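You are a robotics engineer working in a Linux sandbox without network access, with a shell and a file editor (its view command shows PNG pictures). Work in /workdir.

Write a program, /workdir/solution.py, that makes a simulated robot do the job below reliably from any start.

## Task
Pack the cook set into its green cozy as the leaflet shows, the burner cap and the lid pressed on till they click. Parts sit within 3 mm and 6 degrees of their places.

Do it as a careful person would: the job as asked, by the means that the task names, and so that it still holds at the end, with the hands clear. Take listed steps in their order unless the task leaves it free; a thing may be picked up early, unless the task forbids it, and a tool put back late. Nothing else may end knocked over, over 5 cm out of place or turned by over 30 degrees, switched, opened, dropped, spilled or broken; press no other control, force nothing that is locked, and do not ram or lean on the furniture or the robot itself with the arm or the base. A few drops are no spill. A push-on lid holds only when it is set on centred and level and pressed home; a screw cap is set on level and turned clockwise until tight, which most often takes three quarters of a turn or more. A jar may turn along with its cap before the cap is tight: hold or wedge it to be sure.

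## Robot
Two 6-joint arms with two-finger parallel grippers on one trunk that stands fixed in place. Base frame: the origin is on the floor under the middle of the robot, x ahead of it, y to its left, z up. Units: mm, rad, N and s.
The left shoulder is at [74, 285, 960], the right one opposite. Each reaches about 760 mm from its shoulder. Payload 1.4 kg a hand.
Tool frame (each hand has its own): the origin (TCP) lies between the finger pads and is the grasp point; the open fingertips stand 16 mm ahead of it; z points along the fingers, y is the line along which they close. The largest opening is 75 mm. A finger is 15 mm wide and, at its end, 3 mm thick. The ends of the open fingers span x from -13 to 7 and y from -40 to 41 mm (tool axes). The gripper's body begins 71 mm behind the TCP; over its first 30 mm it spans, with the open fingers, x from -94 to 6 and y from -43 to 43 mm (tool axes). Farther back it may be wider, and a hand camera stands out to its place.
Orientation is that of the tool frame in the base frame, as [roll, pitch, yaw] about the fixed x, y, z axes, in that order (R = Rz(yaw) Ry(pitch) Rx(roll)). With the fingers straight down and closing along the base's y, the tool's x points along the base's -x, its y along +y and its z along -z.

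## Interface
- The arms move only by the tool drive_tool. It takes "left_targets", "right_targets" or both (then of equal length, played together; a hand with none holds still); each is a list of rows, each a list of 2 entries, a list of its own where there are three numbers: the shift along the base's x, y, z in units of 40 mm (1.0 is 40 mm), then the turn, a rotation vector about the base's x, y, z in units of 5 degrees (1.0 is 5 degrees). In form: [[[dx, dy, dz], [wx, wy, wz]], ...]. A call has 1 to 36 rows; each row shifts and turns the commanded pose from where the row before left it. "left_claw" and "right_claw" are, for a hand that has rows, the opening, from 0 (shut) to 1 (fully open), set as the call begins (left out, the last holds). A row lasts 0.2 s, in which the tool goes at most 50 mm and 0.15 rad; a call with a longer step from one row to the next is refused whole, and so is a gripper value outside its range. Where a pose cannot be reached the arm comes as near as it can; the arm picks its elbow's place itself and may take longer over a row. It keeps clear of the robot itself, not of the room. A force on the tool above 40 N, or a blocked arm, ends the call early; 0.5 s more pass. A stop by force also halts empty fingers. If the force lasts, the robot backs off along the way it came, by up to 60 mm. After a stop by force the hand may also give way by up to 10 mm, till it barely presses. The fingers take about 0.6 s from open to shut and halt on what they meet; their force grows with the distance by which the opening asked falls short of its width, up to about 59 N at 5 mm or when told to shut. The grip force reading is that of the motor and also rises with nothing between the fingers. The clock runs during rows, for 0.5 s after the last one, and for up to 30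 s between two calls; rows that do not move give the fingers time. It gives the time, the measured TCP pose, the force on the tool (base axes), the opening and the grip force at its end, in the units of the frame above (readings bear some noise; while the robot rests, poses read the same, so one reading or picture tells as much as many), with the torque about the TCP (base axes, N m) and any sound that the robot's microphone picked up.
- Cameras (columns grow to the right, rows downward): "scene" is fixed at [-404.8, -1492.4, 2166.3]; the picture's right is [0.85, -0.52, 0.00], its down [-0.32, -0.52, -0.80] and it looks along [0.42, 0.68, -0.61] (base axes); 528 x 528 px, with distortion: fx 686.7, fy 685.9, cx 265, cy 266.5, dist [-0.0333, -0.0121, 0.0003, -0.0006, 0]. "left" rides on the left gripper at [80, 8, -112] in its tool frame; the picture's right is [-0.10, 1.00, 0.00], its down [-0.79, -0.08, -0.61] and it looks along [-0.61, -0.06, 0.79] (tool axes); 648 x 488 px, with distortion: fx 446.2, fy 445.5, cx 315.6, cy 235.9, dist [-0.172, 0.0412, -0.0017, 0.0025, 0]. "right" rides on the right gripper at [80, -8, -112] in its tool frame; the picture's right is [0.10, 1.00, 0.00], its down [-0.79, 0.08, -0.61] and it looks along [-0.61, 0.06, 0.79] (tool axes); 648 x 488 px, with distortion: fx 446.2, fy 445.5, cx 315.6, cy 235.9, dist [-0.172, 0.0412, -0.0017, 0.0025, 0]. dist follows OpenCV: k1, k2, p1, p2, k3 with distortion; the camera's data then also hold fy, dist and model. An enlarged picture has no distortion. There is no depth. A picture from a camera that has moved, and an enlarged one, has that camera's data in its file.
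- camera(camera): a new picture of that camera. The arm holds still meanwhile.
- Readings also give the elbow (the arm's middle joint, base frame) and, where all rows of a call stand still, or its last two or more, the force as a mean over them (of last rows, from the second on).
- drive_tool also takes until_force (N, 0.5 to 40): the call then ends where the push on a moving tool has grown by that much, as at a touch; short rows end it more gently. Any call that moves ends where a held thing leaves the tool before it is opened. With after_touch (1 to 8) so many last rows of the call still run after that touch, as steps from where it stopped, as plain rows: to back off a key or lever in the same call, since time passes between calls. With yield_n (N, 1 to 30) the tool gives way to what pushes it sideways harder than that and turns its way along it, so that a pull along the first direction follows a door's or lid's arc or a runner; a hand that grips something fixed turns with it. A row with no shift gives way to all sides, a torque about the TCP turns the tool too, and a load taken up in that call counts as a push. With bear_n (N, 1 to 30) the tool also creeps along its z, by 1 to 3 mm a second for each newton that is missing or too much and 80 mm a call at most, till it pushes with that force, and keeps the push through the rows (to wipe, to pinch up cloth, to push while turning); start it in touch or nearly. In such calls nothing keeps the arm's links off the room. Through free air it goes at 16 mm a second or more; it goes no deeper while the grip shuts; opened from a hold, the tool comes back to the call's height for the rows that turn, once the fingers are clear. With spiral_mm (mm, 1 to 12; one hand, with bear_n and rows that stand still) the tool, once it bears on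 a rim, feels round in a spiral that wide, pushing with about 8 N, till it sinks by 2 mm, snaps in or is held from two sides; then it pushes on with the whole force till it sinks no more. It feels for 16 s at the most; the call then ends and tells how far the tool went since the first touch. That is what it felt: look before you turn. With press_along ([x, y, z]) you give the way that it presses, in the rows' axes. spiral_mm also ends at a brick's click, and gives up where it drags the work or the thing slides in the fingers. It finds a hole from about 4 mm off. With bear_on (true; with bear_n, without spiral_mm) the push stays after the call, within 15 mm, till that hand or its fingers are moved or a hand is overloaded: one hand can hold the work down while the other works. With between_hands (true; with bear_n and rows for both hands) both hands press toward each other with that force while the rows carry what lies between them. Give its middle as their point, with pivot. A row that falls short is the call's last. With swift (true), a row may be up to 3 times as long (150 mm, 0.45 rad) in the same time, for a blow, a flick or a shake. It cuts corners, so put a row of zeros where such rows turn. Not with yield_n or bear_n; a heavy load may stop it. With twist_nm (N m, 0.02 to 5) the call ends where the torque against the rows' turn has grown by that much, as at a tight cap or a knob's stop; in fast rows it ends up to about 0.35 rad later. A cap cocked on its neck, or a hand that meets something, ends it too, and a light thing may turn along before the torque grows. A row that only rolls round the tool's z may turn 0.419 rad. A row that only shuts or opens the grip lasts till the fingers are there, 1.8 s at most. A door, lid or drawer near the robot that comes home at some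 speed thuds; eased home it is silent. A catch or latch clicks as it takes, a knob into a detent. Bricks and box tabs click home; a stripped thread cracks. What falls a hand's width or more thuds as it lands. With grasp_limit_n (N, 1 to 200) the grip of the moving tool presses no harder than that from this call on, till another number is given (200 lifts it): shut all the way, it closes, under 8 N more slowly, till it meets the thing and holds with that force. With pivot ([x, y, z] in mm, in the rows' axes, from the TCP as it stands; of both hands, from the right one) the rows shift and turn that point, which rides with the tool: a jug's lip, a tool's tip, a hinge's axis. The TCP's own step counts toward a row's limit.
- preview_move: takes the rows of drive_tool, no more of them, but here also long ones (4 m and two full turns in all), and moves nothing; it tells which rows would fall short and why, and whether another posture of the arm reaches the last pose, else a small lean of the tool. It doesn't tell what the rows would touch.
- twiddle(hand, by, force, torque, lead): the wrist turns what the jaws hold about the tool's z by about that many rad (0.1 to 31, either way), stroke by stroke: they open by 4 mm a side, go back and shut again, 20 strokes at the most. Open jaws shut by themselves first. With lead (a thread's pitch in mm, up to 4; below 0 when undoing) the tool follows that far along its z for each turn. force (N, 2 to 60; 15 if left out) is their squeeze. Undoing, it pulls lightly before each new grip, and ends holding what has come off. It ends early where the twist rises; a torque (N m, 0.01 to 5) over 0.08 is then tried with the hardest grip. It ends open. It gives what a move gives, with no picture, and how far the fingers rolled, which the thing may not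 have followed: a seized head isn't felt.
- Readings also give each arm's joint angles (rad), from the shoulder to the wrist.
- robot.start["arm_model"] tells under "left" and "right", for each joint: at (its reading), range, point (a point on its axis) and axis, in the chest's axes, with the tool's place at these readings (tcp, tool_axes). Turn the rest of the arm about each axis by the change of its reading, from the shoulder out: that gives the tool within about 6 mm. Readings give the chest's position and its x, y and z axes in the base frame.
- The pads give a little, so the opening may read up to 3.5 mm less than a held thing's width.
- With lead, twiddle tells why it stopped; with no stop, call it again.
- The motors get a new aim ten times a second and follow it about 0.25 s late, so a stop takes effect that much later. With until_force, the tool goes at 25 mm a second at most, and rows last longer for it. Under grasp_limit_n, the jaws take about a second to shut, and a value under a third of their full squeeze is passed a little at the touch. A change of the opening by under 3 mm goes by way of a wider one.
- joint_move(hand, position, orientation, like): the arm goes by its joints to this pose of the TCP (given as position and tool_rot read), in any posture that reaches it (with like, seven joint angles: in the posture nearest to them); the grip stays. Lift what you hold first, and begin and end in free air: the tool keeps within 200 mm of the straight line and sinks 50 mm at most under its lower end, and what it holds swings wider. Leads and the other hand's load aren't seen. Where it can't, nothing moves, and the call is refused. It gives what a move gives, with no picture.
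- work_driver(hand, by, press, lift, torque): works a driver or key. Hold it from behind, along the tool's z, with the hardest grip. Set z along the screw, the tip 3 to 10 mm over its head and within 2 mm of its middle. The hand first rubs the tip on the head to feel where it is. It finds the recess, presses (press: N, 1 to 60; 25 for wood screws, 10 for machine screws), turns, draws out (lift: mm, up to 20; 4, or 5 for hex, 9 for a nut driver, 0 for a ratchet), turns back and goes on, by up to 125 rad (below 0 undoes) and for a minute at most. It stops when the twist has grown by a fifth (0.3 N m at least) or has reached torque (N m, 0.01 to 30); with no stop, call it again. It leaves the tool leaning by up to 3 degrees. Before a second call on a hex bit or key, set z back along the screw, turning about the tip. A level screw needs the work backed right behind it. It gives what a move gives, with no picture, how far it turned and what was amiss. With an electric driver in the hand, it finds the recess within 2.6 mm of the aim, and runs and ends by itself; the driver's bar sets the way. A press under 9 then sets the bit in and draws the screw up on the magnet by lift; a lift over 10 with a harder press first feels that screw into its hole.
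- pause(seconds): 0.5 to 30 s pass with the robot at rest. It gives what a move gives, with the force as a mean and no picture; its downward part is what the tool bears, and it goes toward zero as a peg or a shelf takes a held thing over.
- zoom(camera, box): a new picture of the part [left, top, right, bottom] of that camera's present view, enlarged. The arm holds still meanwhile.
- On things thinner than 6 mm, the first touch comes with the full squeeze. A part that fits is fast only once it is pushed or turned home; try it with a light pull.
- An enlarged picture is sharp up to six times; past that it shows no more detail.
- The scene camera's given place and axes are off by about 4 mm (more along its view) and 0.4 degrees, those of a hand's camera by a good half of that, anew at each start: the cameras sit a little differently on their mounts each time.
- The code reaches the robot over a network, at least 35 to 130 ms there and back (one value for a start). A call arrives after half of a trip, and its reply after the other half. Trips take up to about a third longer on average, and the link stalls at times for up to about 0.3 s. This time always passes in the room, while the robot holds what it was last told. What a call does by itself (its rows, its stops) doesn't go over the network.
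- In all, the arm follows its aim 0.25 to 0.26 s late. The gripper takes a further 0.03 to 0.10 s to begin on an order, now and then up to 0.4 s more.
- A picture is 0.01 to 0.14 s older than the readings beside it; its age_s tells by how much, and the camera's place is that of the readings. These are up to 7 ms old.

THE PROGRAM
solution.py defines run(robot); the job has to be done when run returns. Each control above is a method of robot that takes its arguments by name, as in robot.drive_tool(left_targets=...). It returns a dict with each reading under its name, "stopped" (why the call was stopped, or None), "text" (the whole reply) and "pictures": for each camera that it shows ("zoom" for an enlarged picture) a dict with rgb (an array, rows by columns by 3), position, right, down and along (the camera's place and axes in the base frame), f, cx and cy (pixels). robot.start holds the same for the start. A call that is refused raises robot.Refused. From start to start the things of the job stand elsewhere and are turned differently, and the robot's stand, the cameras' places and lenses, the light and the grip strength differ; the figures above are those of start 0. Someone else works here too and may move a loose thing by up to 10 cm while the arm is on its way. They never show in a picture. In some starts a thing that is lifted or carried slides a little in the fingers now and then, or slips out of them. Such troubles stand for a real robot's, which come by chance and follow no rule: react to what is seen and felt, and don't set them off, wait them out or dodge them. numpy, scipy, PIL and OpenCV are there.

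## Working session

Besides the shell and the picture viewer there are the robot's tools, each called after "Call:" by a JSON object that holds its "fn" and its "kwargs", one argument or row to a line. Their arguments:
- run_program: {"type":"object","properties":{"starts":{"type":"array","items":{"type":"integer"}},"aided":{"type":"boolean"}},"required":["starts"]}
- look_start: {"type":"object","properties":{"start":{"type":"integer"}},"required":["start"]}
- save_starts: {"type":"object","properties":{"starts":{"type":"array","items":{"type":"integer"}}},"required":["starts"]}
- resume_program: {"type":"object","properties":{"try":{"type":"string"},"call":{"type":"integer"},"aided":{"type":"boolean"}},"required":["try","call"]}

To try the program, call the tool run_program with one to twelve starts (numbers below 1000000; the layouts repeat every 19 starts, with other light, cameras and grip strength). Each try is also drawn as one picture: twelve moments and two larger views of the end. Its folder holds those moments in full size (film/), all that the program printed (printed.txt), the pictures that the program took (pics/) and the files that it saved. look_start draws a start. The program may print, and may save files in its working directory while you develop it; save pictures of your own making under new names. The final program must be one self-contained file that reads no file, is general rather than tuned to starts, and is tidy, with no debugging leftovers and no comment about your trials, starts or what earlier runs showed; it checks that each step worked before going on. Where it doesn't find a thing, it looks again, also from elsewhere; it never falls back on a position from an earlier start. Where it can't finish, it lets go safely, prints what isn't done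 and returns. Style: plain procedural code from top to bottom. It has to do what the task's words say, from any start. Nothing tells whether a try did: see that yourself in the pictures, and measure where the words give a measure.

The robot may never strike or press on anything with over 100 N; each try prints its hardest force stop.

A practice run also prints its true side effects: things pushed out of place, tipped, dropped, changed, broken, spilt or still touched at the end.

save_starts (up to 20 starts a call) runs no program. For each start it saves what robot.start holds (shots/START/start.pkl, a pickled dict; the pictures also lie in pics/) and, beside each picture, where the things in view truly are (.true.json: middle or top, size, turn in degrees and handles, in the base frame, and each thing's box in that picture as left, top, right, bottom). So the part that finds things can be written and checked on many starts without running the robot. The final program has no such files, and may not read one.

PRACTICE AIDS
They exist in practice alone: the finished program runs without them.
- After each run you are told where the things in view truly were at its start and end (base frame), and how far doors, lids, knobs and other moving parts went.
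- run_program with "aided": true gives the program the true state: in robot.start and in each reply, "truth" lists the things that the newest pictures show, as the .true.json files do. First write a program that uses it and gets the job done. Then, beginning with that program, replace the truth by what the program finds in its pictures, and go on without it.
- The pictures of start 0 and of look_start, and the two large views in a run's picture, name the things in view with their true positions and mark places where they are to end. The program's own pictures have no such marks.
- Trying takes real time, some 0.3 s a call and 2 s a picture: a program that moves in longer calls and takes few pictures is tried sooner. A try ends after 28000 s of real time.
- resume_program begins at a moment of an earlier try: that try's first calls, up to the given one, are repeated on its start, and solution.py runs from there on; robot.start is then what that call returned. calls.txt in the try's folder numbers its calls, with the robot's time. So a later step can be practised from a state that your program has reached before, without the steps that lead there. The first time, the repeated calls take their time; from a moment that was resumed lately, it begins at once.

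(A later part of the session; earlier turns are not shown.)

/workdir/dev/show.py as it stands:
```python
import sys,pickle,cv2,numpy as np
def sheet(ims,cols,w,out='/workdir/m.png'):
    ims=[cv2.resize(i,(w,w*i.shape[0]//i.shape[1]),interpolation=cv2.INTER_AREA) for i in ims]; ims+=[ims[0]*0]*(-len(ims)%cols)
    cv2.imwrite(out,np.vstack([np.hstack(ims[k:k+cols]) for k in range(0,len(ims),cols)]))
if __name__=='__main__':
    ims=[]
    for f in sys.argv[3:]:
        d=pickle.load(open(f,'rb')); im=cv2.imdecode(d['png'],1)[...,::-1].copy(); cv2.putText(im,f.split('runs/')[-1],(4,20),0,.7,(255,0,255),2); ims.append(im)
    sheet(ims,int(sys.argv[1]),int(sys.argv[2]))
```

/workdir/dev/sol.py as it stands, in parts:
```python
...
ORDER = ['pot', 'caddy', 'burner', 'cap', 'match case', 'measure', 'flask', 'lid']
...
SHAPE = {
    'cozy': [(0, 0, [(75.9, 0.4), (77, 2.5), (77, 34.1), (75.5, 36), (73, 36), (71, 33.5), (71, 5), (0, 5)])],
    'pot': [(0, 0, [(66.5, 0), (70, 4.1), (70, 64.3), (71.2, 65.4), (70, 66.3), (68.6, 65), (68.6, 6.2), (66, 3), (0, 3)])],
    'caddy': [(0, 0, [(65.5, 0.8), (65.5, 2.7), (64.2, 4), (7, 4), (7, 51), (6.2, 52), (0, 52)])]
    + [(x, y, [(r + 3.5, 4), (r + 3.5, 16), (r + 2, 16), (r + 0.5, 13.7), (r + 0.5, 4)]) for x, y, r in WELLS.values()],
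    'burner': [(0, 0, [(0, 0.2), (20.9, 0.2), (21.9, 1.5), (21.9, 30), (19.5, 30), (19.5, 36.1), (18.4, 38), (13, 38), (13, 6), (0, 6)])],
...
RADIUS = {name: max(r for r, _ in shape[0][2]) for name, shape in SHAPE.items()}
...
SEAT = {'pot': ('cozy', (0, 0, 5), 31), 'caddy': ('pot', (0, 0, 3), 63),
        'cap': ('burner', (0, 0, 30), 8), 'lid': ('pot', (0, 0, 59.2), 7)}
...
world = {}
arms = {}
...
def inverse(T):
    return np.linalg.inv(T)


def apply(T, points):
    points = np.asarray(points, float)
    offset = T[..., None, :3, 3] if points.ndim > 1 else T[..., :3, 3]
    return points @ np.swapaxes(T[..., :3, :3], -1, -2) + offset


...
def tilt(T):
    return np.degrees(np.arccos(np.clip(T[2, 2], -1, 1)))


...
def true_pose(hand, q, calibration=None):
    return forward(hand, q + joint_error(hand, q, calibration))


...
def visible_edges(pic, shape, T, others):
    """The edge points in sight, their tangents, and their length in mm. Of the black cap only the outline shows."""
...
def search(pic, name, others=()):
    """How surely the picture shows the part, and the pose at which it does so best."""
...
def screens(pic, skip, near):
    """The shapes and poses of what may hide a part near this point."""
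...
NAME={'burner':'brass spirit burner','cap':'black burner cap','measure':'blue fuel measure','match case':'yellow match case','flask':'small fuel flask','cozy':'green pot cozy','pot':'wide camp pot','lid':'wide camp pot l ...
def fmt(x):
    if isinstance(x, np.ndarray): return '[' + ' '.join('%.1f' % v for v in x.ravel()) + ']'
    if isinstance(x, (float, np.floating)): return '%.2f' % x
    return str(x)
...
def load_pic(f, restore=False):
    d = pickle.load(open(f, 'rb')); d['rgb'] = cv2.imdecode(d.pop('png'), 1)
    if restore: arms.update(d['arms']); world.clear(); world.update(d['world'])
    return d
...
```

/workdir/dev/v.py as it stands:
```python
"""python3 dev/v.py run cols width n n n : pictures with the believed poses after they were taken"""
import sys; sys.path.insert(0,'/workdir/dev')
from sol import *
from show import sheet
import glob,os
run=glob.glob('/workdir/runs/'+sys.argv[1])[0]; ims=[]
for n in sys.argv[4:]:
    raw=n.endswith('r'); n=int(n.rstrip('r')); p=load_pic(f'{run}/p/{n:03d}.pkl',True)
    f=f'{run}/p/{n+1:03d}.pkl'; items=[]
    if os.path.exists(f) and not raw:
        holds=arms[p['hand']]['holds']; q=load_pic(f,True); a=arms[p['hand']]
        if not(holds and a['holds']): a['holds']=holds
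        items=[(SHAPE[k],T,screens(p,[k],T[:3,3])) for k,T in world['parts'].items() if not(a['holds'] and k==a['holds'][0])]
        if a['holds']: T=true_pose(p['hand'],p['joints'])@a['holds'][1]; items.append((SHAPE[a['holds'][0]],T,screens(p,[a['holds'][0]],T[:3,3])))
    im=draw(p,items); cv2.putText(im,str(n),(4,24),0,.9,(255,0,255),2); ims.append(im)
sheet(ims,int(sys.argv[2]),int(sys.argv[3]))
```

View /workdir/m.png

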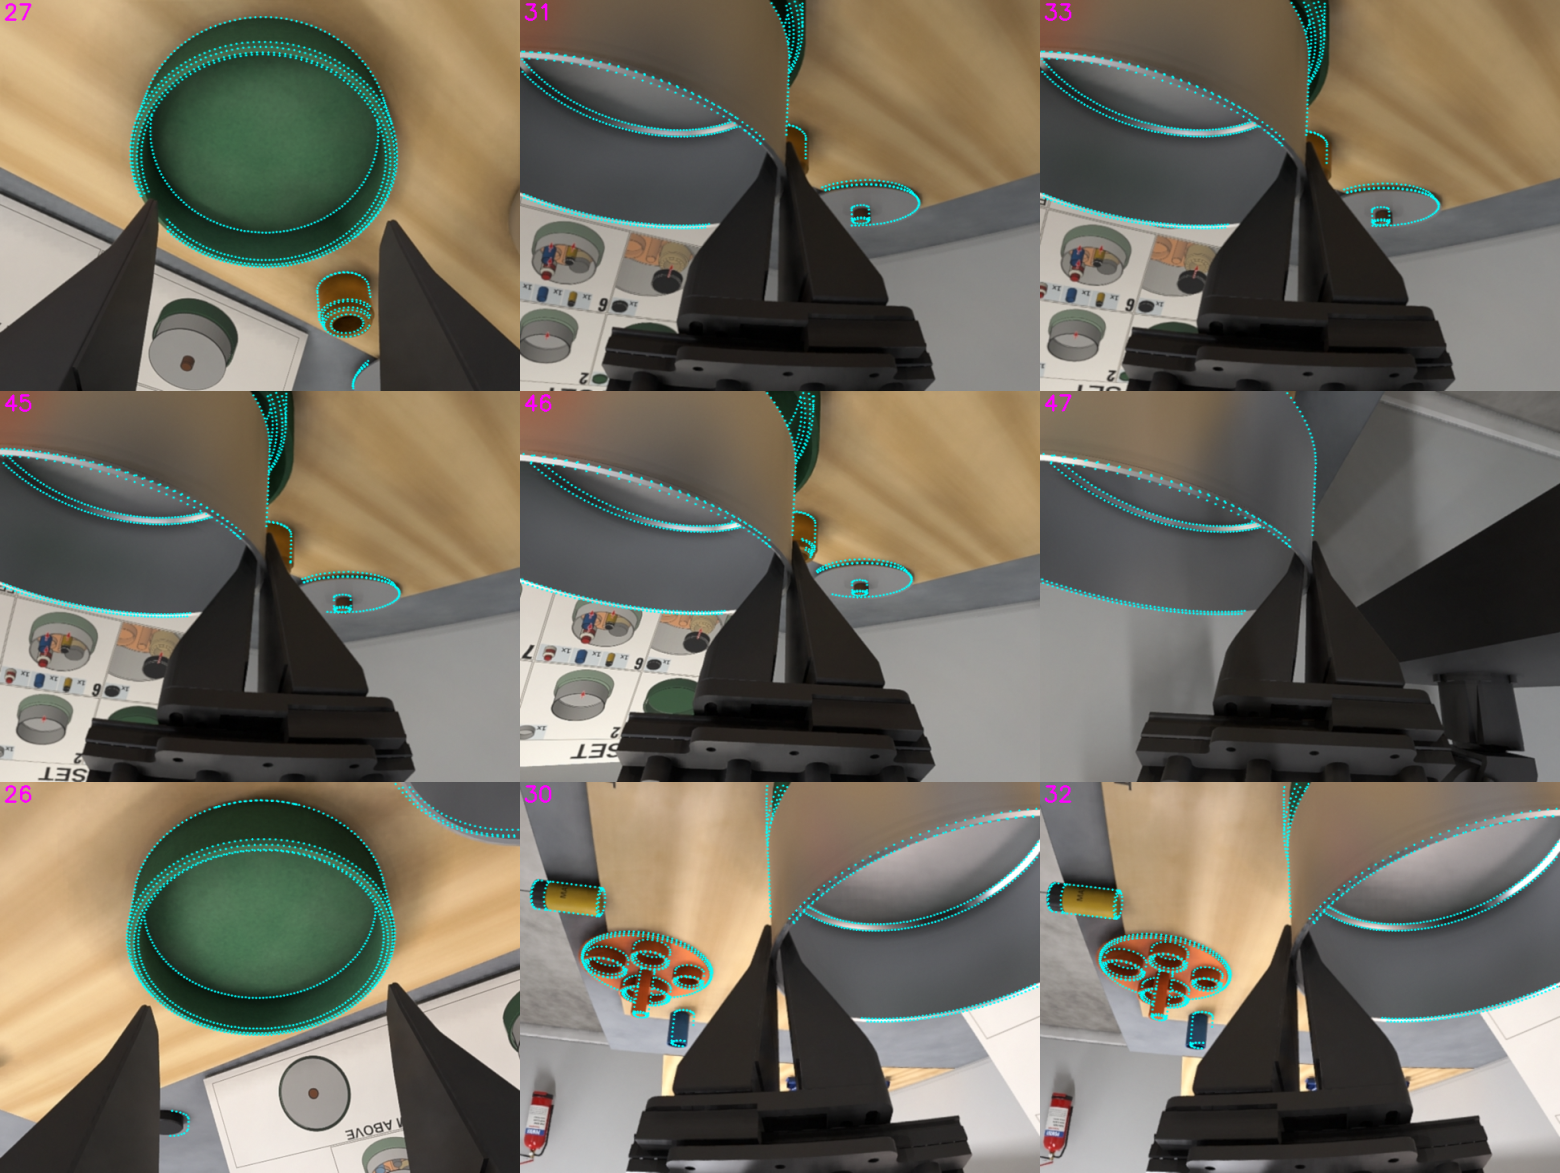

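```bash
cd /workdir; python3 dev/v.py 024_start8 3 520 60 65 66 67 61 64; cat > dev/r1.py <<'E'
import sys,re; sys.path.insert(0,'/workdir/dev')
from sol import *
import glob
rows=[]
for run in sorted(glob.glob('/workdir/runs/02[24]_start*')):
    for l in open(run+'/log.txt'):
        m=re.search(r'steer (\d+) ([\d.]+) h ([\d.]+) miss \[(.*?)\].*TRUE (?:pot-cozy )?\[(.*?)\]',l)
        if not m: continue
        n=int(m[1]); p=load_pic(f'{run}/p/{n:03d}.pkl',True); name=arms[p['hand']]['holds'][0]
        q=load_pic(f'{run}/p/{n+1:03d}.pkl'); world.update(q['world'])
        if name in world['packed']: world['packed']=[k for k in world['packed'] if k!=name]
        world['parts'].pop(name,None)
        par=SEAT[name][0] if name!='cap' else 'caddy'; T=world['parts'][par]
        L=visible_edges(p,SHAPE[par],T,screens(p,[par],T[:3,3]))[2]
        H=true_pose(p['hand'],p['joints'])@arms[p['hand']]['holds'][1]
        Lh=visible_edges(p,SHAPE[name],H,screens(p,[name],H[:3,3]))[2]/RADIUS[name]
        e=np.array(m[4].split(),float)[:2]-np.array(m[5].split(),float)[:2]
        rows.append((name,float(m[3])<SEAT[name][2]+7,L,Lh,np.linalg.norm(e),tilt(true_pose(p['hand'],p['joints'])),run[-11:],n))
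pickle.dump(rows,open('/workdir/dev/r1.pkl','wb'))
for name in ORDER:
  for low in (0,1):
    r=np.array([x[2:6] for x in rows if x[0]==name and x[1]==low])
    out=[]
    for a,b in ((0,30),(30,100),(100,200),(200,400),(400,800),(800,9999)):
        s=r[(r[:,0]>=a)&(r[:,0]<b)]
        if len(s): out.append('L%d n%d e%.1f/%.1f Lh%.0f lean%.0f'%(a,len(s),np.median(s[:,2]),s[:,2].max(),s[:,1].min(),180-np.median(s[:,3])))
    print(name,'low' if low else 'high',' | '.join(out))
E
OMP_NUM_THREADS=1 python3 dev/r1.py
```

```text
pot high L30 n1 e3.8/3.8 Lh12 lean24 | L100 n15 e9.3/97.9 Lh10 lean25 | L200 n43 e1.9/110.0 Lh10 lean24
pot low L200 n62 e8.5/96.8 Lh10 lean25
caddy high L100 n11 e0.6/1.0 Lh27 lean34 | L200 n14 e0.6/1.6 Lh27 lean25
caddy low L200 n25 e0.5/1.1 Lh27 lean27 | L400 n1 e1.1/1.1 Lh30 lean25
burner high L30 n2 e2.3/2.7 Lh20 lean50 | L100 n11 e1.3/2.5 Lh20 lean50 | L200 n21 e1.5/2.4 Lh20 lean49 | L400 n14 e0.9/1.6 Lh19 lean35 | L800 n7 e0.8/1.1 Lh17 lean10
burner low L0 n19 e5.4/19.9 Lh0 lean50 | L30 n8 e2.3/3.3 Lh13 lean45 | L100 n3 e2.5/2.8 Lh13 lean45 | L200 n4 e0.6/1.3 Lh18 lean45 | L400 n10 e0.8/1.7 Lh14 lean10 | L800 n10 e0.8/1.5 Lh17 lean32
cap high L100 n1 e1.7/1.7 Lh5 lean50 | L200 n12 e1.4/7.3 Lh4 lean50 | L400 n9 e0.7/1.4 Lh5 lean30 | L800 n7 e0.9/1.3 Lh5 lean15
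cap low L30 n13 e2.6/7.0 Lh4 lean50 | L100 n4 e1.8/16.2 Lh4 lean46 | L200 n7 e2.5/30.9 Lh4 lean46 | L400 n2 e10.6/11.8 Lh4 lean44 | L800 n19 e0.6/1.1 Lh5 lean30
match case high L800 n22 e0.7/1.1 Lh11 lean17
match case low L200 n17 e1.1/2.2 Lh6 lean25 | L400 n15 e1.0/1.6 Lh6 lean15 | L800 n1 e0.7/0.7 Lh9 lean5
measure high L0 n1 e0.2/0.2 Lh16 lean50 | L100 n2 e0.7/1.1 Lh15 lean40 | L200 n6 e0.6/1.5 Lh14 lean37 | L800 n6 e0.6/1.2 Lh11 lean10
measure low L30 n3 e7.6/10.5 Lh9 lean50 | L100 n5 e1.0/2.2 Lh7 lean50 | L200 n1 e0.9/0.9 Lh6 lean10 | L400 n18 e0.8/2.3 Lh7 lean35
flask high L0 n3 e1.6/2.2 Lh17 lean50 | L30 n3 e0.4/2.4 Lh17 lean49 | L100 n4 e0.7/3.3 Lh16 lean36 | L200 n8 e0.9/2.3 Lh16 lean40
flask low L30 n5 e1.9/2.1 Lh10 lean46 | L100 n5 e0.8/1.4 Lh11 lean49 | L200 n12 e0.7/1.3 Lh11 lean40 | L400 n7 e0.5/1.0 Lh14 lean35
lid high L0 n1 e3.4/3.4 Lh6 lean19 | L30 n2 e1.9/3.6 Lh6 lean20 | L100 n4 e0.9/2.1 Lh7 lean27 | L200 n13 e0.9/1.7 Lh8 lean34 | L400 n3 e0.7/0.8 Lh10 lean39
lid low L30 n2 e3.1/3.2 Lh6 lean20 | L100 n3 e0.4/0.9 Lh6 lean25 | L200 n11 e0.5/1.4 Lh8 lean35 | L400 n3 e0.3/1.2 Lh10 lean40
```

View /workdir/m.png

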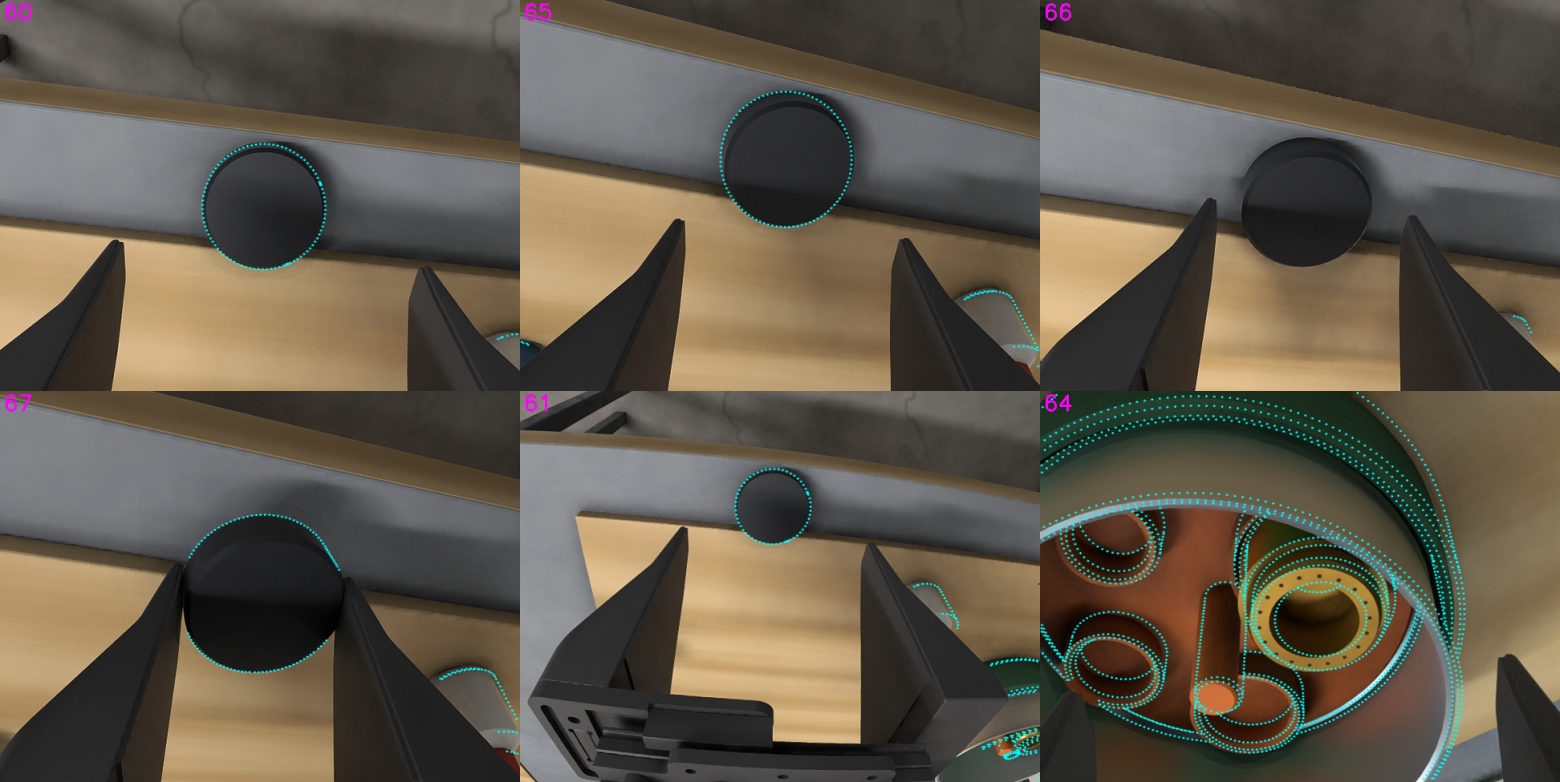

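```bash
cd /workdir; python3 - <<'E'
import pickle
r=pickle.load(open('dev/r1.pkl','rb'))
print([(x[0],x[6],x[7],int(x[4])) for x in r if x[4]>20][:30])
E
awk '$1>=957 && $1<=1090' runs/024_start7/log.txt | grep "steer\|lag\|entered\|press\|head" | cut -c1-140 | head -30; awk '$1>=1295 && $1<=1380' runs/024_start7/log.txt | grep "steer\|lag\|entered\|press\|head" | cut -c1-140 | tail -14;  awk '$1>=350 && $1<=860' runs/024_start11/log.txt | grep "inspect\|entered\|PLAN" | cut -c1-140
```

```text
[('pot', '024_start11', 44, 20), ('pot', '024_start11', 45, 21), ('pot', '024_start11', 54, 22), ('pot', '024_start11', 55, 26), ('pot', '024_start11', 56, 31), ('pot', '024_start11', 57, 28), ('pot', '024_start11', 58, 29), ('pot', '024_start11', 59, 30), ('pot', '024_start11', 60, 30), ('pot', '024_start11', 61, 30), ('pot', '024_start11', 64, 22), ('pot', '024_start11', 65, 25), ('pot', '024_start11', 66, 27), ('pot', '024_start11', 67, 27), ('pot', '024_start11', 68, 27), ('pot', '024_start11', 69, 28), ('pot', '024_start11', 70, 29), ('pot', '024_start11', 71, 33), ('pot', '024_start11', 73, 29), ('pot', '024_start11', 74, 32), ('pot', '024_start11', 84, 32), ('pot', '024_start11', 85, 38), ('pot', '024_start11', 86, 41), ('pot', '024_start11', 87, 47), ('pot', '024_start11', 88, 51), ('pot', '024_start11', 89, 52), ('pot', '024_start11', 90, 55), ('pot', '024_start11', 91, 59), ('pot', '024_start11', 92, 65), ('pot', '024_start11', 95, 74)]
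  970     lag [0.1 0.2 -0.0]
  973   heading 355.00 2.10
  982   steer 156 0.87 h 42.83 miss [-1.5 0.8 0.7] 0.12 TRUE [-1.0 0.0 44.2] t0
  986   steer 157 0.75 h 14 miss [-1.5 -3.0 2.3] 0.26 TRUE [0.0 -2.0 16.2] t0
  989   steer 158 0.72 h 14 miss [-2.4 -5.5 -2.8] 0.32 TRUE [0.0 -1.0 10.2] t1
  992   steer 159 0.75 h 14 miss [-3.8 -5.4 3.2] 0.15 TRUE [2.0 3.0 14.2] t1
  996   steer 160 0.80 h 14 miss [-0.2 -1.3 3.5] 0.48 TRUE [7.0 8.0 14.2] t1
 1002     lag [3.0 -0.1 11.2]
 1008     lag [3.2 0.6 10.1]
 1015     lag [3.0 1.1 8.6]
 1019   entered False TRUE [10.0 6.0 8.2] t0
 1025   heading 355.00 2.14
 1030   steer 162 0.86 h 42.71 miss [-4.9 -5.4 -1.9] 0.30 TRUE [-5.0 -5.0 41.2] t0
 1033   steer 163 0.87 h 42.71 miss [1.1 -0.4 2.3] 0.32 TRUE [1.0 -1.0 45.2] t0
 1037   steer 164 0.76 h 14 miss [-1.7 -2.4 2.1] 0.24 TRUE [0.0 -2.0 16.2] t0
 1040   steer 165 0.71 h 14 miss [0.2 -5.3 -3.4] 0.52 TRUE [2.0 -1.0 10.2] t0
 1043   steer 166 0.78 h 14 miss [-1.2 4.1 4.4] 0.35 TRUE [1.0 5.0 18.2] t1
 1046   steer 167 0.62 h 14 miss [2.7 3.8 -1.4] 0.51 TRUE [1.0 2.0 13.2] t1
 1049   steer 168 0.70 h 14 miss [0.6 -3.0 -1.3] 0.28 TRUE [0.0 -4.0 13.2] t1
 1052   steer 169 0.70 h 14 miss [-1.8 -0.5 1.9] 2.58 TRUE [-1.0 0.0 15.2] t1
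 1056   steer 170 0.72 h 14 miss [-4.5 -6.6 4.8] 0.29 TRUE [1.0 1.0 15.2] t3
 1061   heading 0.00 inf
 1314   steer 209 0.54 h 14 miss [-1.4 -3.4 4.7] 0.67 TRUE [-1.0 -8.0 20.2] t0
 1317   steer 210 0.52 h 14 miss [-0.8 -2.2 -1.4] 0.11 TRUE [-2.0 -5.0 13.2] t1
 1320   steer 211 0.54 h 14 miss [-0.4 0.6 2.7] 0.43 TRUE [-1.0 -2.0 17.2] t0
 1326     lag [2.4 1.4 8.1]
 1332     lag [2.8 0.7 6.5]
 1339     lag [1.8 1.8 5.8]
 1344   entered False TRUE [5.0 -5.0 8.2] t1
 1349   heading 350.00 2.40
 1354   steer 213 0.71 h 42.92 miss [-2.1 -6.5 0.7] 0.35 TRUE [-2.0 -8.0 44.2] t0
 1357   steer 214 0.81 h 42.92 miss [-0.7 -2.7 -1.4] 0.27 TRUE [-1.0 -4.0 41.2] t0
 1361   steer 215 0.76 h 14 miss [0.3 -0.4 2.2] 0.48 TRUE [0.0 -1.0 16.2] t0
 1367     lag [0.5 0.1 1.8]
 1367   entered True TRUE [0.0 0.0 2.2] t0
 1372   press 6 [-1.2 -2.0 -2.5] [-0.0 0.3 -0.0]
  350 PLAN pot right True g1 lean 25 cost 0.4 (pick 0.3 put 0.1)
  356 inspect right 50 0.51 TRUE pot-cozy [-122.0 214.0]
  415   entered False TRUE pot-cozy [-27.0 -8.0]
  493 PLAN pot left True g0 lean 20 cost 0.5 (pick 0.2 put 0.3)
  506 inspect left 80 0.46 TRUE pot-cozy [-121.0 211.0]
  645 PLAN pot left True g1 lean 25 cost 0.4 (pick 0.2 put 0.2)
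  655 inspect left 114 0.00 TRUE pot-cozy [-122.0 215.0]
  658 inspect left 115 0.81 TRUE pot-cozy [-122.0 215.0]
  713   entered False TRUE pot-cozy [-2.0 9.0]
  745   entered False TRUE pot-cozy [-1.0 10.0]
  793 PLAN pot right True g1 lean 25 cost 0.5 (pick 0.4 put 0.2)
  799 inspect right 134 0.66 TRUE pot-cozy [-125.0 212.0]
  833   entered True TRUE pot-cozy [-1.0 -1.0]
  857 inspect right 142 0.86 TRUE pot-cozy [0.0 1.0] est [0.0 0.0]
```

```bash
cd /workdir; cat runs/02[124]_start*/log.txt | grep " inspect " | awk '{print $5}' | sort -n | uniq -c | tr '\n' ';'; echo; cat runs/02[24]_start*/log.txt | grep "seated?" | sed 's/match case/match/' | awk '{print $3, $5}' | sort | awk '{a[$1]=a[$1]" "$2} END{for(k in a) print k, a[k]}'; echo; cat runs/024_start*/log.txt | grep " confirm " | sed 's/match case/match/' | awk '$6>0.25{print $3, $6}' | sort | awk '{a[$1]=a[$1]" "$2} END{for(k in a) print k, a[k]}' | cut -c1-330; grep -h "held" runs/02[24]*/log.txt | awk '$5>$4+0.001 && $5>0.45' | head -20
```

```text
      1 0.00;      1 0.45;      1 0.46;      1 0.51;      1 0.66;      1 0.68;      1 0.69;      1 0.70;      5 0.71;      3 0.73;      5 0.74;      4 0.75;     11 0.76;     10 0.77;      8 0.78;      7 0.79;     18 0.80;     23 0.81;     27 0.82;     18 0.83;     22 0.84;     28 0.85;      6 0.86;     10 0.87;      5 0.88;      1 0.89;
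cap  0.65 0.66 0.67 0.67 0.67 0.68 0.68 0.68 0.69 0.69 0.70 0.72 0.73 0.74 0.75 0.77
flask  0.74 0.75 0.75 0.76 0.76 0.77 0.77 0.77 0.78 0.78 0.78 0.80
lid  0.75 0.76 0.79 0.79 0.79 0.80 0.80 0.81 0.81 0.83 0.84 0.84
pot  0.75 0.76 0.77 0.77 0.78 0.78 0.78 0.80 0.80 0.80 0.81 0.81 0.82 0.82 0.83 0.84
measure  0.71 0.75 0.79 0.80 0.80 0.81 0.82 0.82 0.82 0.83 0.85 0.85 0.87
match  0.64 0.65 0.65 0.65 0.66 0.67 0.69 0.69 0.69 0.69 0.70 0.70 0.71 0.71 0.71 0.72
caddy  0.75 0.75 0.78 0.79 0.79 0.80 0.80 0.81 0.82 0.82 0.82 0.83 0.85 0.86 0.86 0.86
burner  0.74 0.75 0.75 0.75 0.77 0.77 0.77 0.78 0.79 0.80 0.80 0.80 0.81 0.81 0.82 0.83

cap  0.53 0.53 0.56 0.56 0.68 0.69 0.69 0.70 0.72 0.72 0.74 0.75 0.80 0.81 0.82 0.83 0.87 0.87 0.88 0.88 0.90
flask  0.46 0.47 0.50 0.51 0.52 0.54 0.55 0.55 0.56 0.57 0.57 0.57 0.58 0.58 0.59 0.59 0.60 0.60 0.61 0.61 0.62 0.62 0.62 0.64 0.64 0.65 0.66 0.67 0.73 0.74 0.75 0.77 0.78 0.82
lid  0.30 0.61 0.61 0.65 0.66 0.66 0.67 0.67 0.68 0.69 0.71 0.74 0.75 0.75 0.75 0.78 0.78 0.79 0.79 0.79 0.80 0.84
pot  0.51 0.58 0.59 0.61 0.61 0.62 0.62 0.62 0.63 0.64 0.64 0.69 0.69 0.71 0.72 0.73 0.75 0.75 0.77 0.78 0.81 0.81 0.83 0.84
measure  0.52 0.54 0.54 0.55 0.56 0.56 0.58 0.59 0.59 0.59 0.59 0.60 0.60 0.61 0.61 0.62 0.64 0.65 0.65 0.65 0.65 0.65 0.66 0.66 0.67 0.68 0.69 0.70 0.71 0.71 0.72
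match  0.31 0.40 0.45 0.53 0.62 0.62 0.64 0.66 0.66 0.67 0.68 0.68 0.69 0.69 0.69 0.70 0.70 0.71 0.72 0.72 0.73 0.73 0.73 0.73 0.76
caddy  0.77 0.78 0.78 0.78 0.79 0.79 0.80 0.81 0.81 0.81 0.82 0.84 0.84 0.85 0.85 0.85 0.85
burner  0.44 0.56 0.59 0.61 0.62 0.63 0.64 0.64 0.64 0.65 0.66 0.66 0.66 0.66 0.67 0.68 0.68 0.71 0.71 0.72 0.73 0.73 0.75 0.75 0.76 0.76
  638   held 109 0.56 0.58 moved [-0.1 0.3 0.1] [-0.0 0.1 0.0]
  327   held 54 0.59 0.60 moved [-8.4 0.0 9.7] [-0.0 2.9 -0.0]
  338   held 56 0.45 0.60 moved [8.9 0.0 -9.6] [0.1 -0.8 -0.1]
  671   held 109 0.56 0.66 moved [-2.7 -1.5 -1.6] [1.2 -3.5 1.1]
 1205   held 199 0.48 0.53 moved [1.5 -0.6 -0.3] [1.4 3.1 0.8]
  345   held 55 0.00 0.58 moved [-7.3 -0.4 -4.7] [-0.2 -1.4 0.1]
  356   held 57 0.29 0.61 moved [7.7 0.4 4.7] [0.3 2.8 -0.1]
  459   held 76 0.00 0.59 moved [-12.6 0.8 1.7] [-0.0 -2.1 0.4]
  462   held 77 0.00 0.56 moved [-14.6 -0.4 4.7] [-0.2 -2.6 0.1]
  474   held 79 0.15 0.61 moved [24.3 1.1 -11.4] [1.3 3.9 -1.3]
  754   held 122 0.00 0.54 moved [-31.9 0.9 4.9] [-0.6 -90.3 -0.1]
  762   held 123 0.34 0.65 moved [32.3 -0.7 -5.3] [0.1 90.0 0.0]
 1052   held 169 0.62 0.65 moved [0.5 -0.0 -2.9] [0.2 -2.6 -0.2]
 1138   held 183 0.67 0.73 moved [11.5 -0.5 -13.6] [-0.5 12.1 0.8]
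 1143   held 184 0.58 0.61 moved [-14.0 -0.3 21.6] [1.0 3.4 -2.0]
 1151   held 185 0.68 0.69 moved [2.8 0.8 -8.6] [-0.7 -15.5 1.0]
 1206   held 192 0.82 0.84 moved [-1.0 0.1 -1.4] [-1.4 2.1 1.7]
 1237   held 199 0.40 0.46 moved [2.9 2.7 1.0] [2.5 7.4 -2.8]
 1245   held 200 0.22 0.83 moved [-15.5 2.1 30.9] [-0.4 1.2 0.5]
  398   held 67 0.50 0.81 moved [2.0 -1.0 -3.4] [9.4 17.9 2.3]
```

```bash
cd /workdir; cat > dev/r2.py <<'E'
import sys,re; sys.path.insert(0,'/workdir/dev')
from sol import *
import glob
for run in sorted(glob.glob('/workdir/runs/%s_start*'%sys.argv[1])):
    last=None; out=[]
    for f in sorted(glob.glob(run+'/p/*.pkl')):
        d=pickle.load(open(f,'rb')); arms.update(d['arms']); h=arms[d['hand']]['holds']
        if not h: last=None; continue
        t=d['truth'].get(NAME[h[0]])
        if not t: continue
        tool=true_pose(d['hand'],d['joints']); c=apply(inverse(tool),np.array(t['centre'],float))
        if last is not None and np.linalg.norm(c-last[0])>5.5: out.append('%s %d %s t%d>%d'%(h[0],d['n'],fmt(c-last[0]),last[1],t['tilt']))
        last=c,t['tilt']
    print(run[-11:],*out[:6],sep=' | ')
E
OMP_NUM_THREADS=1 python3 dev/r2.py '02[124]'; ls runs/024_start7 | head; grep -ih "slip\|slid" runs/02*/calls.txt runs/02*/printed.txt | head -3
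```

```text
021_start10 | caddy 146 [-4.0 -2.3 -3.7] t1>1
021_start12 | caddy 41 [-3.0 -7.9 -1.1] t1>1 | burner 53 [5.8 1.2 -2.6] t1>1 | cap 64 [6.0 -7.9 -2.2] t0>0 | flask 98 [0.4 -6.9 -0.1] t1>0 | lid 108 [-2.6 7.6 2.0] t6>1
021_start15 | pot 30 [-2.0 -6.0 1.3] t1>1 | burner 62 [5.9 -11.1 -3.5] t1>1 | cap 73 [2.8 -16.6 -1.7] t1>1 | match case 83 [-6.2 -11.8 2.5] t1>0 | measure 95 [9.0 -11.2 -3.1] t1>1
/021_start4 | caddy 43 [3.1 3.6 -3.6] t1>1
/022_start0 | caddy 42 [-2.2 -7.1 -0.7] t1>0 | caddy 52 [-1.0 -7.8 0.1] t1>1 | burner 63 [4.1 -3.2 -2.1] t1>1 | cap 77 [4.5 -6.3 -1.3] t0>1 | match case 88 [-1.2 6.5 -4.9] t90>5
/022_start1 | caddy 42 [6.3 -0.5 -0.6] t1>1 | cap 64 [-7.8 -0.8 4.0] t1>0 | measure 84 [7.0 -10.3 -2.0] t1>0 | lid 104 [3.8 -6.4 -0.2] t1>0
022_start10 | pot 31 [-2.7 4.1 3.0] t1>1 | caddy 42 [-25.3 -4.7 4.8] t1>0 | burner 53 [5.4 -15.1 -1.3] t1>1 | cap 64 [-10.7 -21.2 6.1] t0>0 | match case 75 [4.6 -7.3 -0.1] t1>0 | measure 88 [14.5 7.0 -10.8] t1>1
/022_start2 | pot 29 [4.4 -7.8 -0.4] t1>1 | caddy 40 [3.8 10.3 -4.6] t1>3 | burner 50 [-7.1 0.3 -1.1] t0>0 | cap 62 [-0.6 -12.9 -1.5] t0>0 | match case 72 [2.5 -13.4 1.8] t1>0
/022_start3 | pot 30 [-0.9 6.5 1.1] t1>1 | burner 56 [-6.4 -0.7 6.5] t1>1 | cap 68 [0.4 -7.5 -1.1] t1>0 | match case 78 [-0.7 -2.1 6.7] t91>90 | match case 92 [-0.0 -3.5 6.4] t90>3 | flask 118 [-4.9 7.3 3.5] t0>1
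/022_start4 | caddy 42 [-11.7 3.9 -0.4] t1>1 | match case 74 [-7.2 -3.2 2.0] t0>1 | measure 84 [2.8 -12.7 -5.2] t1>0
/022_start5 | pot 30 [2.9 -6.8 0.2] t1>1 | caddy 43 [5.5 -4.5 -3.6] t0>1 | cap 75 [3.8 -4.7 0.2] t1>0 | match case 86 [-0.6 -7.8 -1.1] t1>0
/022_start6
/024_start0 | caddy 67 [-2.8 -6.5 -0.3] t1>0 | caddy 76 [-1.1 -7.8 0.7] t1>1 | cap 97 [2.2 -8.6 -1.5] t1>1 | match case 109 [0.8 5.4 -2.3] t89>16
024_start11 | pot 31 [-3.7 8.3 -2.9] t2>1 | pot 47 [4.3 -8.3 1.5] t1>1 | pot 54 [-10.6 4.4 -2.2] t1>1 | pot 77 [7.9 -3.2 1.2] t0>1 | pot 84 [-5.8 9.8 4.6] t1>1 | pot 109 [7.7 -6.6 -6.2] t0>1
/024_start2 | pot 31 [6.2 -7.4 -1.0] t1>3 | caddy 43 [3.1 11.2 -4.1] t1>1 | burner 53 [8.2 8.6 -2.0] t1>1 | cap 62 [-0.3 -11.1 -2.2] t1>0 | match case 74 [3.0 -12.0 3.4] t1>1 | measure 86 [-6.1 2.5 -2.3] t1>1
/024_start5 | caddy 42 [4.8 -4.2 -5.3] t0>0 | cap 106 [4.3 -5.5 -1.5] t1>1 | match case 117 [-1.9 -7.3 -0.5] t1>0 | measure 137 [-0.0 -12.6 -5.7] t89>89 | measure 144 [11.1 -0.2 1.7] t90>0 | measure 150 [0.6 9.4 1.3] t1>1
/024_start6 | cap 69 [0.3 5.7 0.5] t0>0 | flask 101 [-6.3 -6.6 0.0] t1>0 | lid 110 [-0.5 6.4 2.0] t1>1
/024_start7 | burner 62 [-2.1 -11.6 2.3] t1>1 | burner 67 [2.6 11.4 -4.9] t1>1 | burner 76 [3.2 -4.5 -2.1] t1>1 | burner 93 [1.1 -9.4 1.0] t1>1 | burner 110 [-1.7 9.0 -1.1] t0>0 | burner 119 [-5.9 -10.9 8.3] t0>1
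/024_start8 | pot 30 [-3.5 4.1 -2.1] t2>1 | cap 78 [5.9 -1.2 -1.8] t13>1 | measure 104 [-1.7 -8.4 0.6] t1>1
/024_start9 | flask 98 [-1.8 -1.2 5.1] t1>0 | lid 109 [0.5 11.1 2.8] t1>1
calls.txt
film
film.png
log.txt
p
pics
printed.txt
solution.py
```

```bash
cd /workdir; for f in runs/02[124]_start*/log.txt; do python3 - $f <<'E'
import sys,re,numpy as np
first=False;out=[];name=''
for l in open(sys.argv[1]):
    if 'PLAN' in l: name=l.split()[2]
    if ' grip ' in l: first=True
    m=re.search(r'held (\d+) ([\d.]+) ([\d.]+) moved \[(.*?)\] \[(.*?)\]',l)
    if m:
        d=np.array(m[4].split(),float); r=np.array(m[5].split(),float)
        if float(m[3])>0.6 and (np.linalg.norm(d)>(5 if first else 2.5) or np.linalg.norm(r)>(4 if first else 2.5)): out.append('%s%s %s %s %s'%('*'*first,name,m[1],m[4],m[5]))
        first=False
if out: print(sys.argv[1][5:17],*out[:4],sep=' | ')
E
done
```

```text
021_start12/ | measure 87 1.1 0.4 -3.0 0.0 -0.4 -0.0
022_start2/l | caddy 40 1.4 0.0 -0.6 -0.1 2.5 -0.2
022_start4/l | measure 86 -5.9 0.2 8.3 0.0 0.3 -0.0 | measure 87 1.9 -0.2 -2.6 0.1 -0.2 -0.1 | measure 88 4.9 0.0 -6.9 0.0 -0.2 -0.0
024_start0/l | match 109 -2.7 -1.5 -1.6 1.2 -3.5 1.1
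024_start11/ | pot 85 0.8 0.0 2.6 -0.1 -0.1 0.0
024_start2/l | pot 31 2.9 0.2 -0.5 -0.0 1.9 0.0
024_start5/l | burner 57 7.7 0.4 4.7 0.3 2.8 -0.1 | burner 78 2.8 -1.5 5.6 -0.9 1.6 0.9 | burner 79 24.3 1.1 -11.4 1.3 3.9 -1.3 | burner 97 1.5 0.2 -2.1 -0.0 0.3 0.0
024_start7/l | burner 123 32.3 -0.7 -5.3 0.1 90.0 0.0 | burner 132 4.3 0.1 -5.2 0.2 2.4 -0.2 | burner 134 -3.9 -0.1 5.3 -0.2 -0.5 0.2 | burner 146 1.6 -0.4 -2.0 0.1 0.3 -0.1
024_start8/l | *cap 67 2.0 -1.0 -3.4 9.4 17.9 2.3
024_start9/l | measure 88 2.2 -0.3 -3.0 0.1 -0.2 -0.0
```

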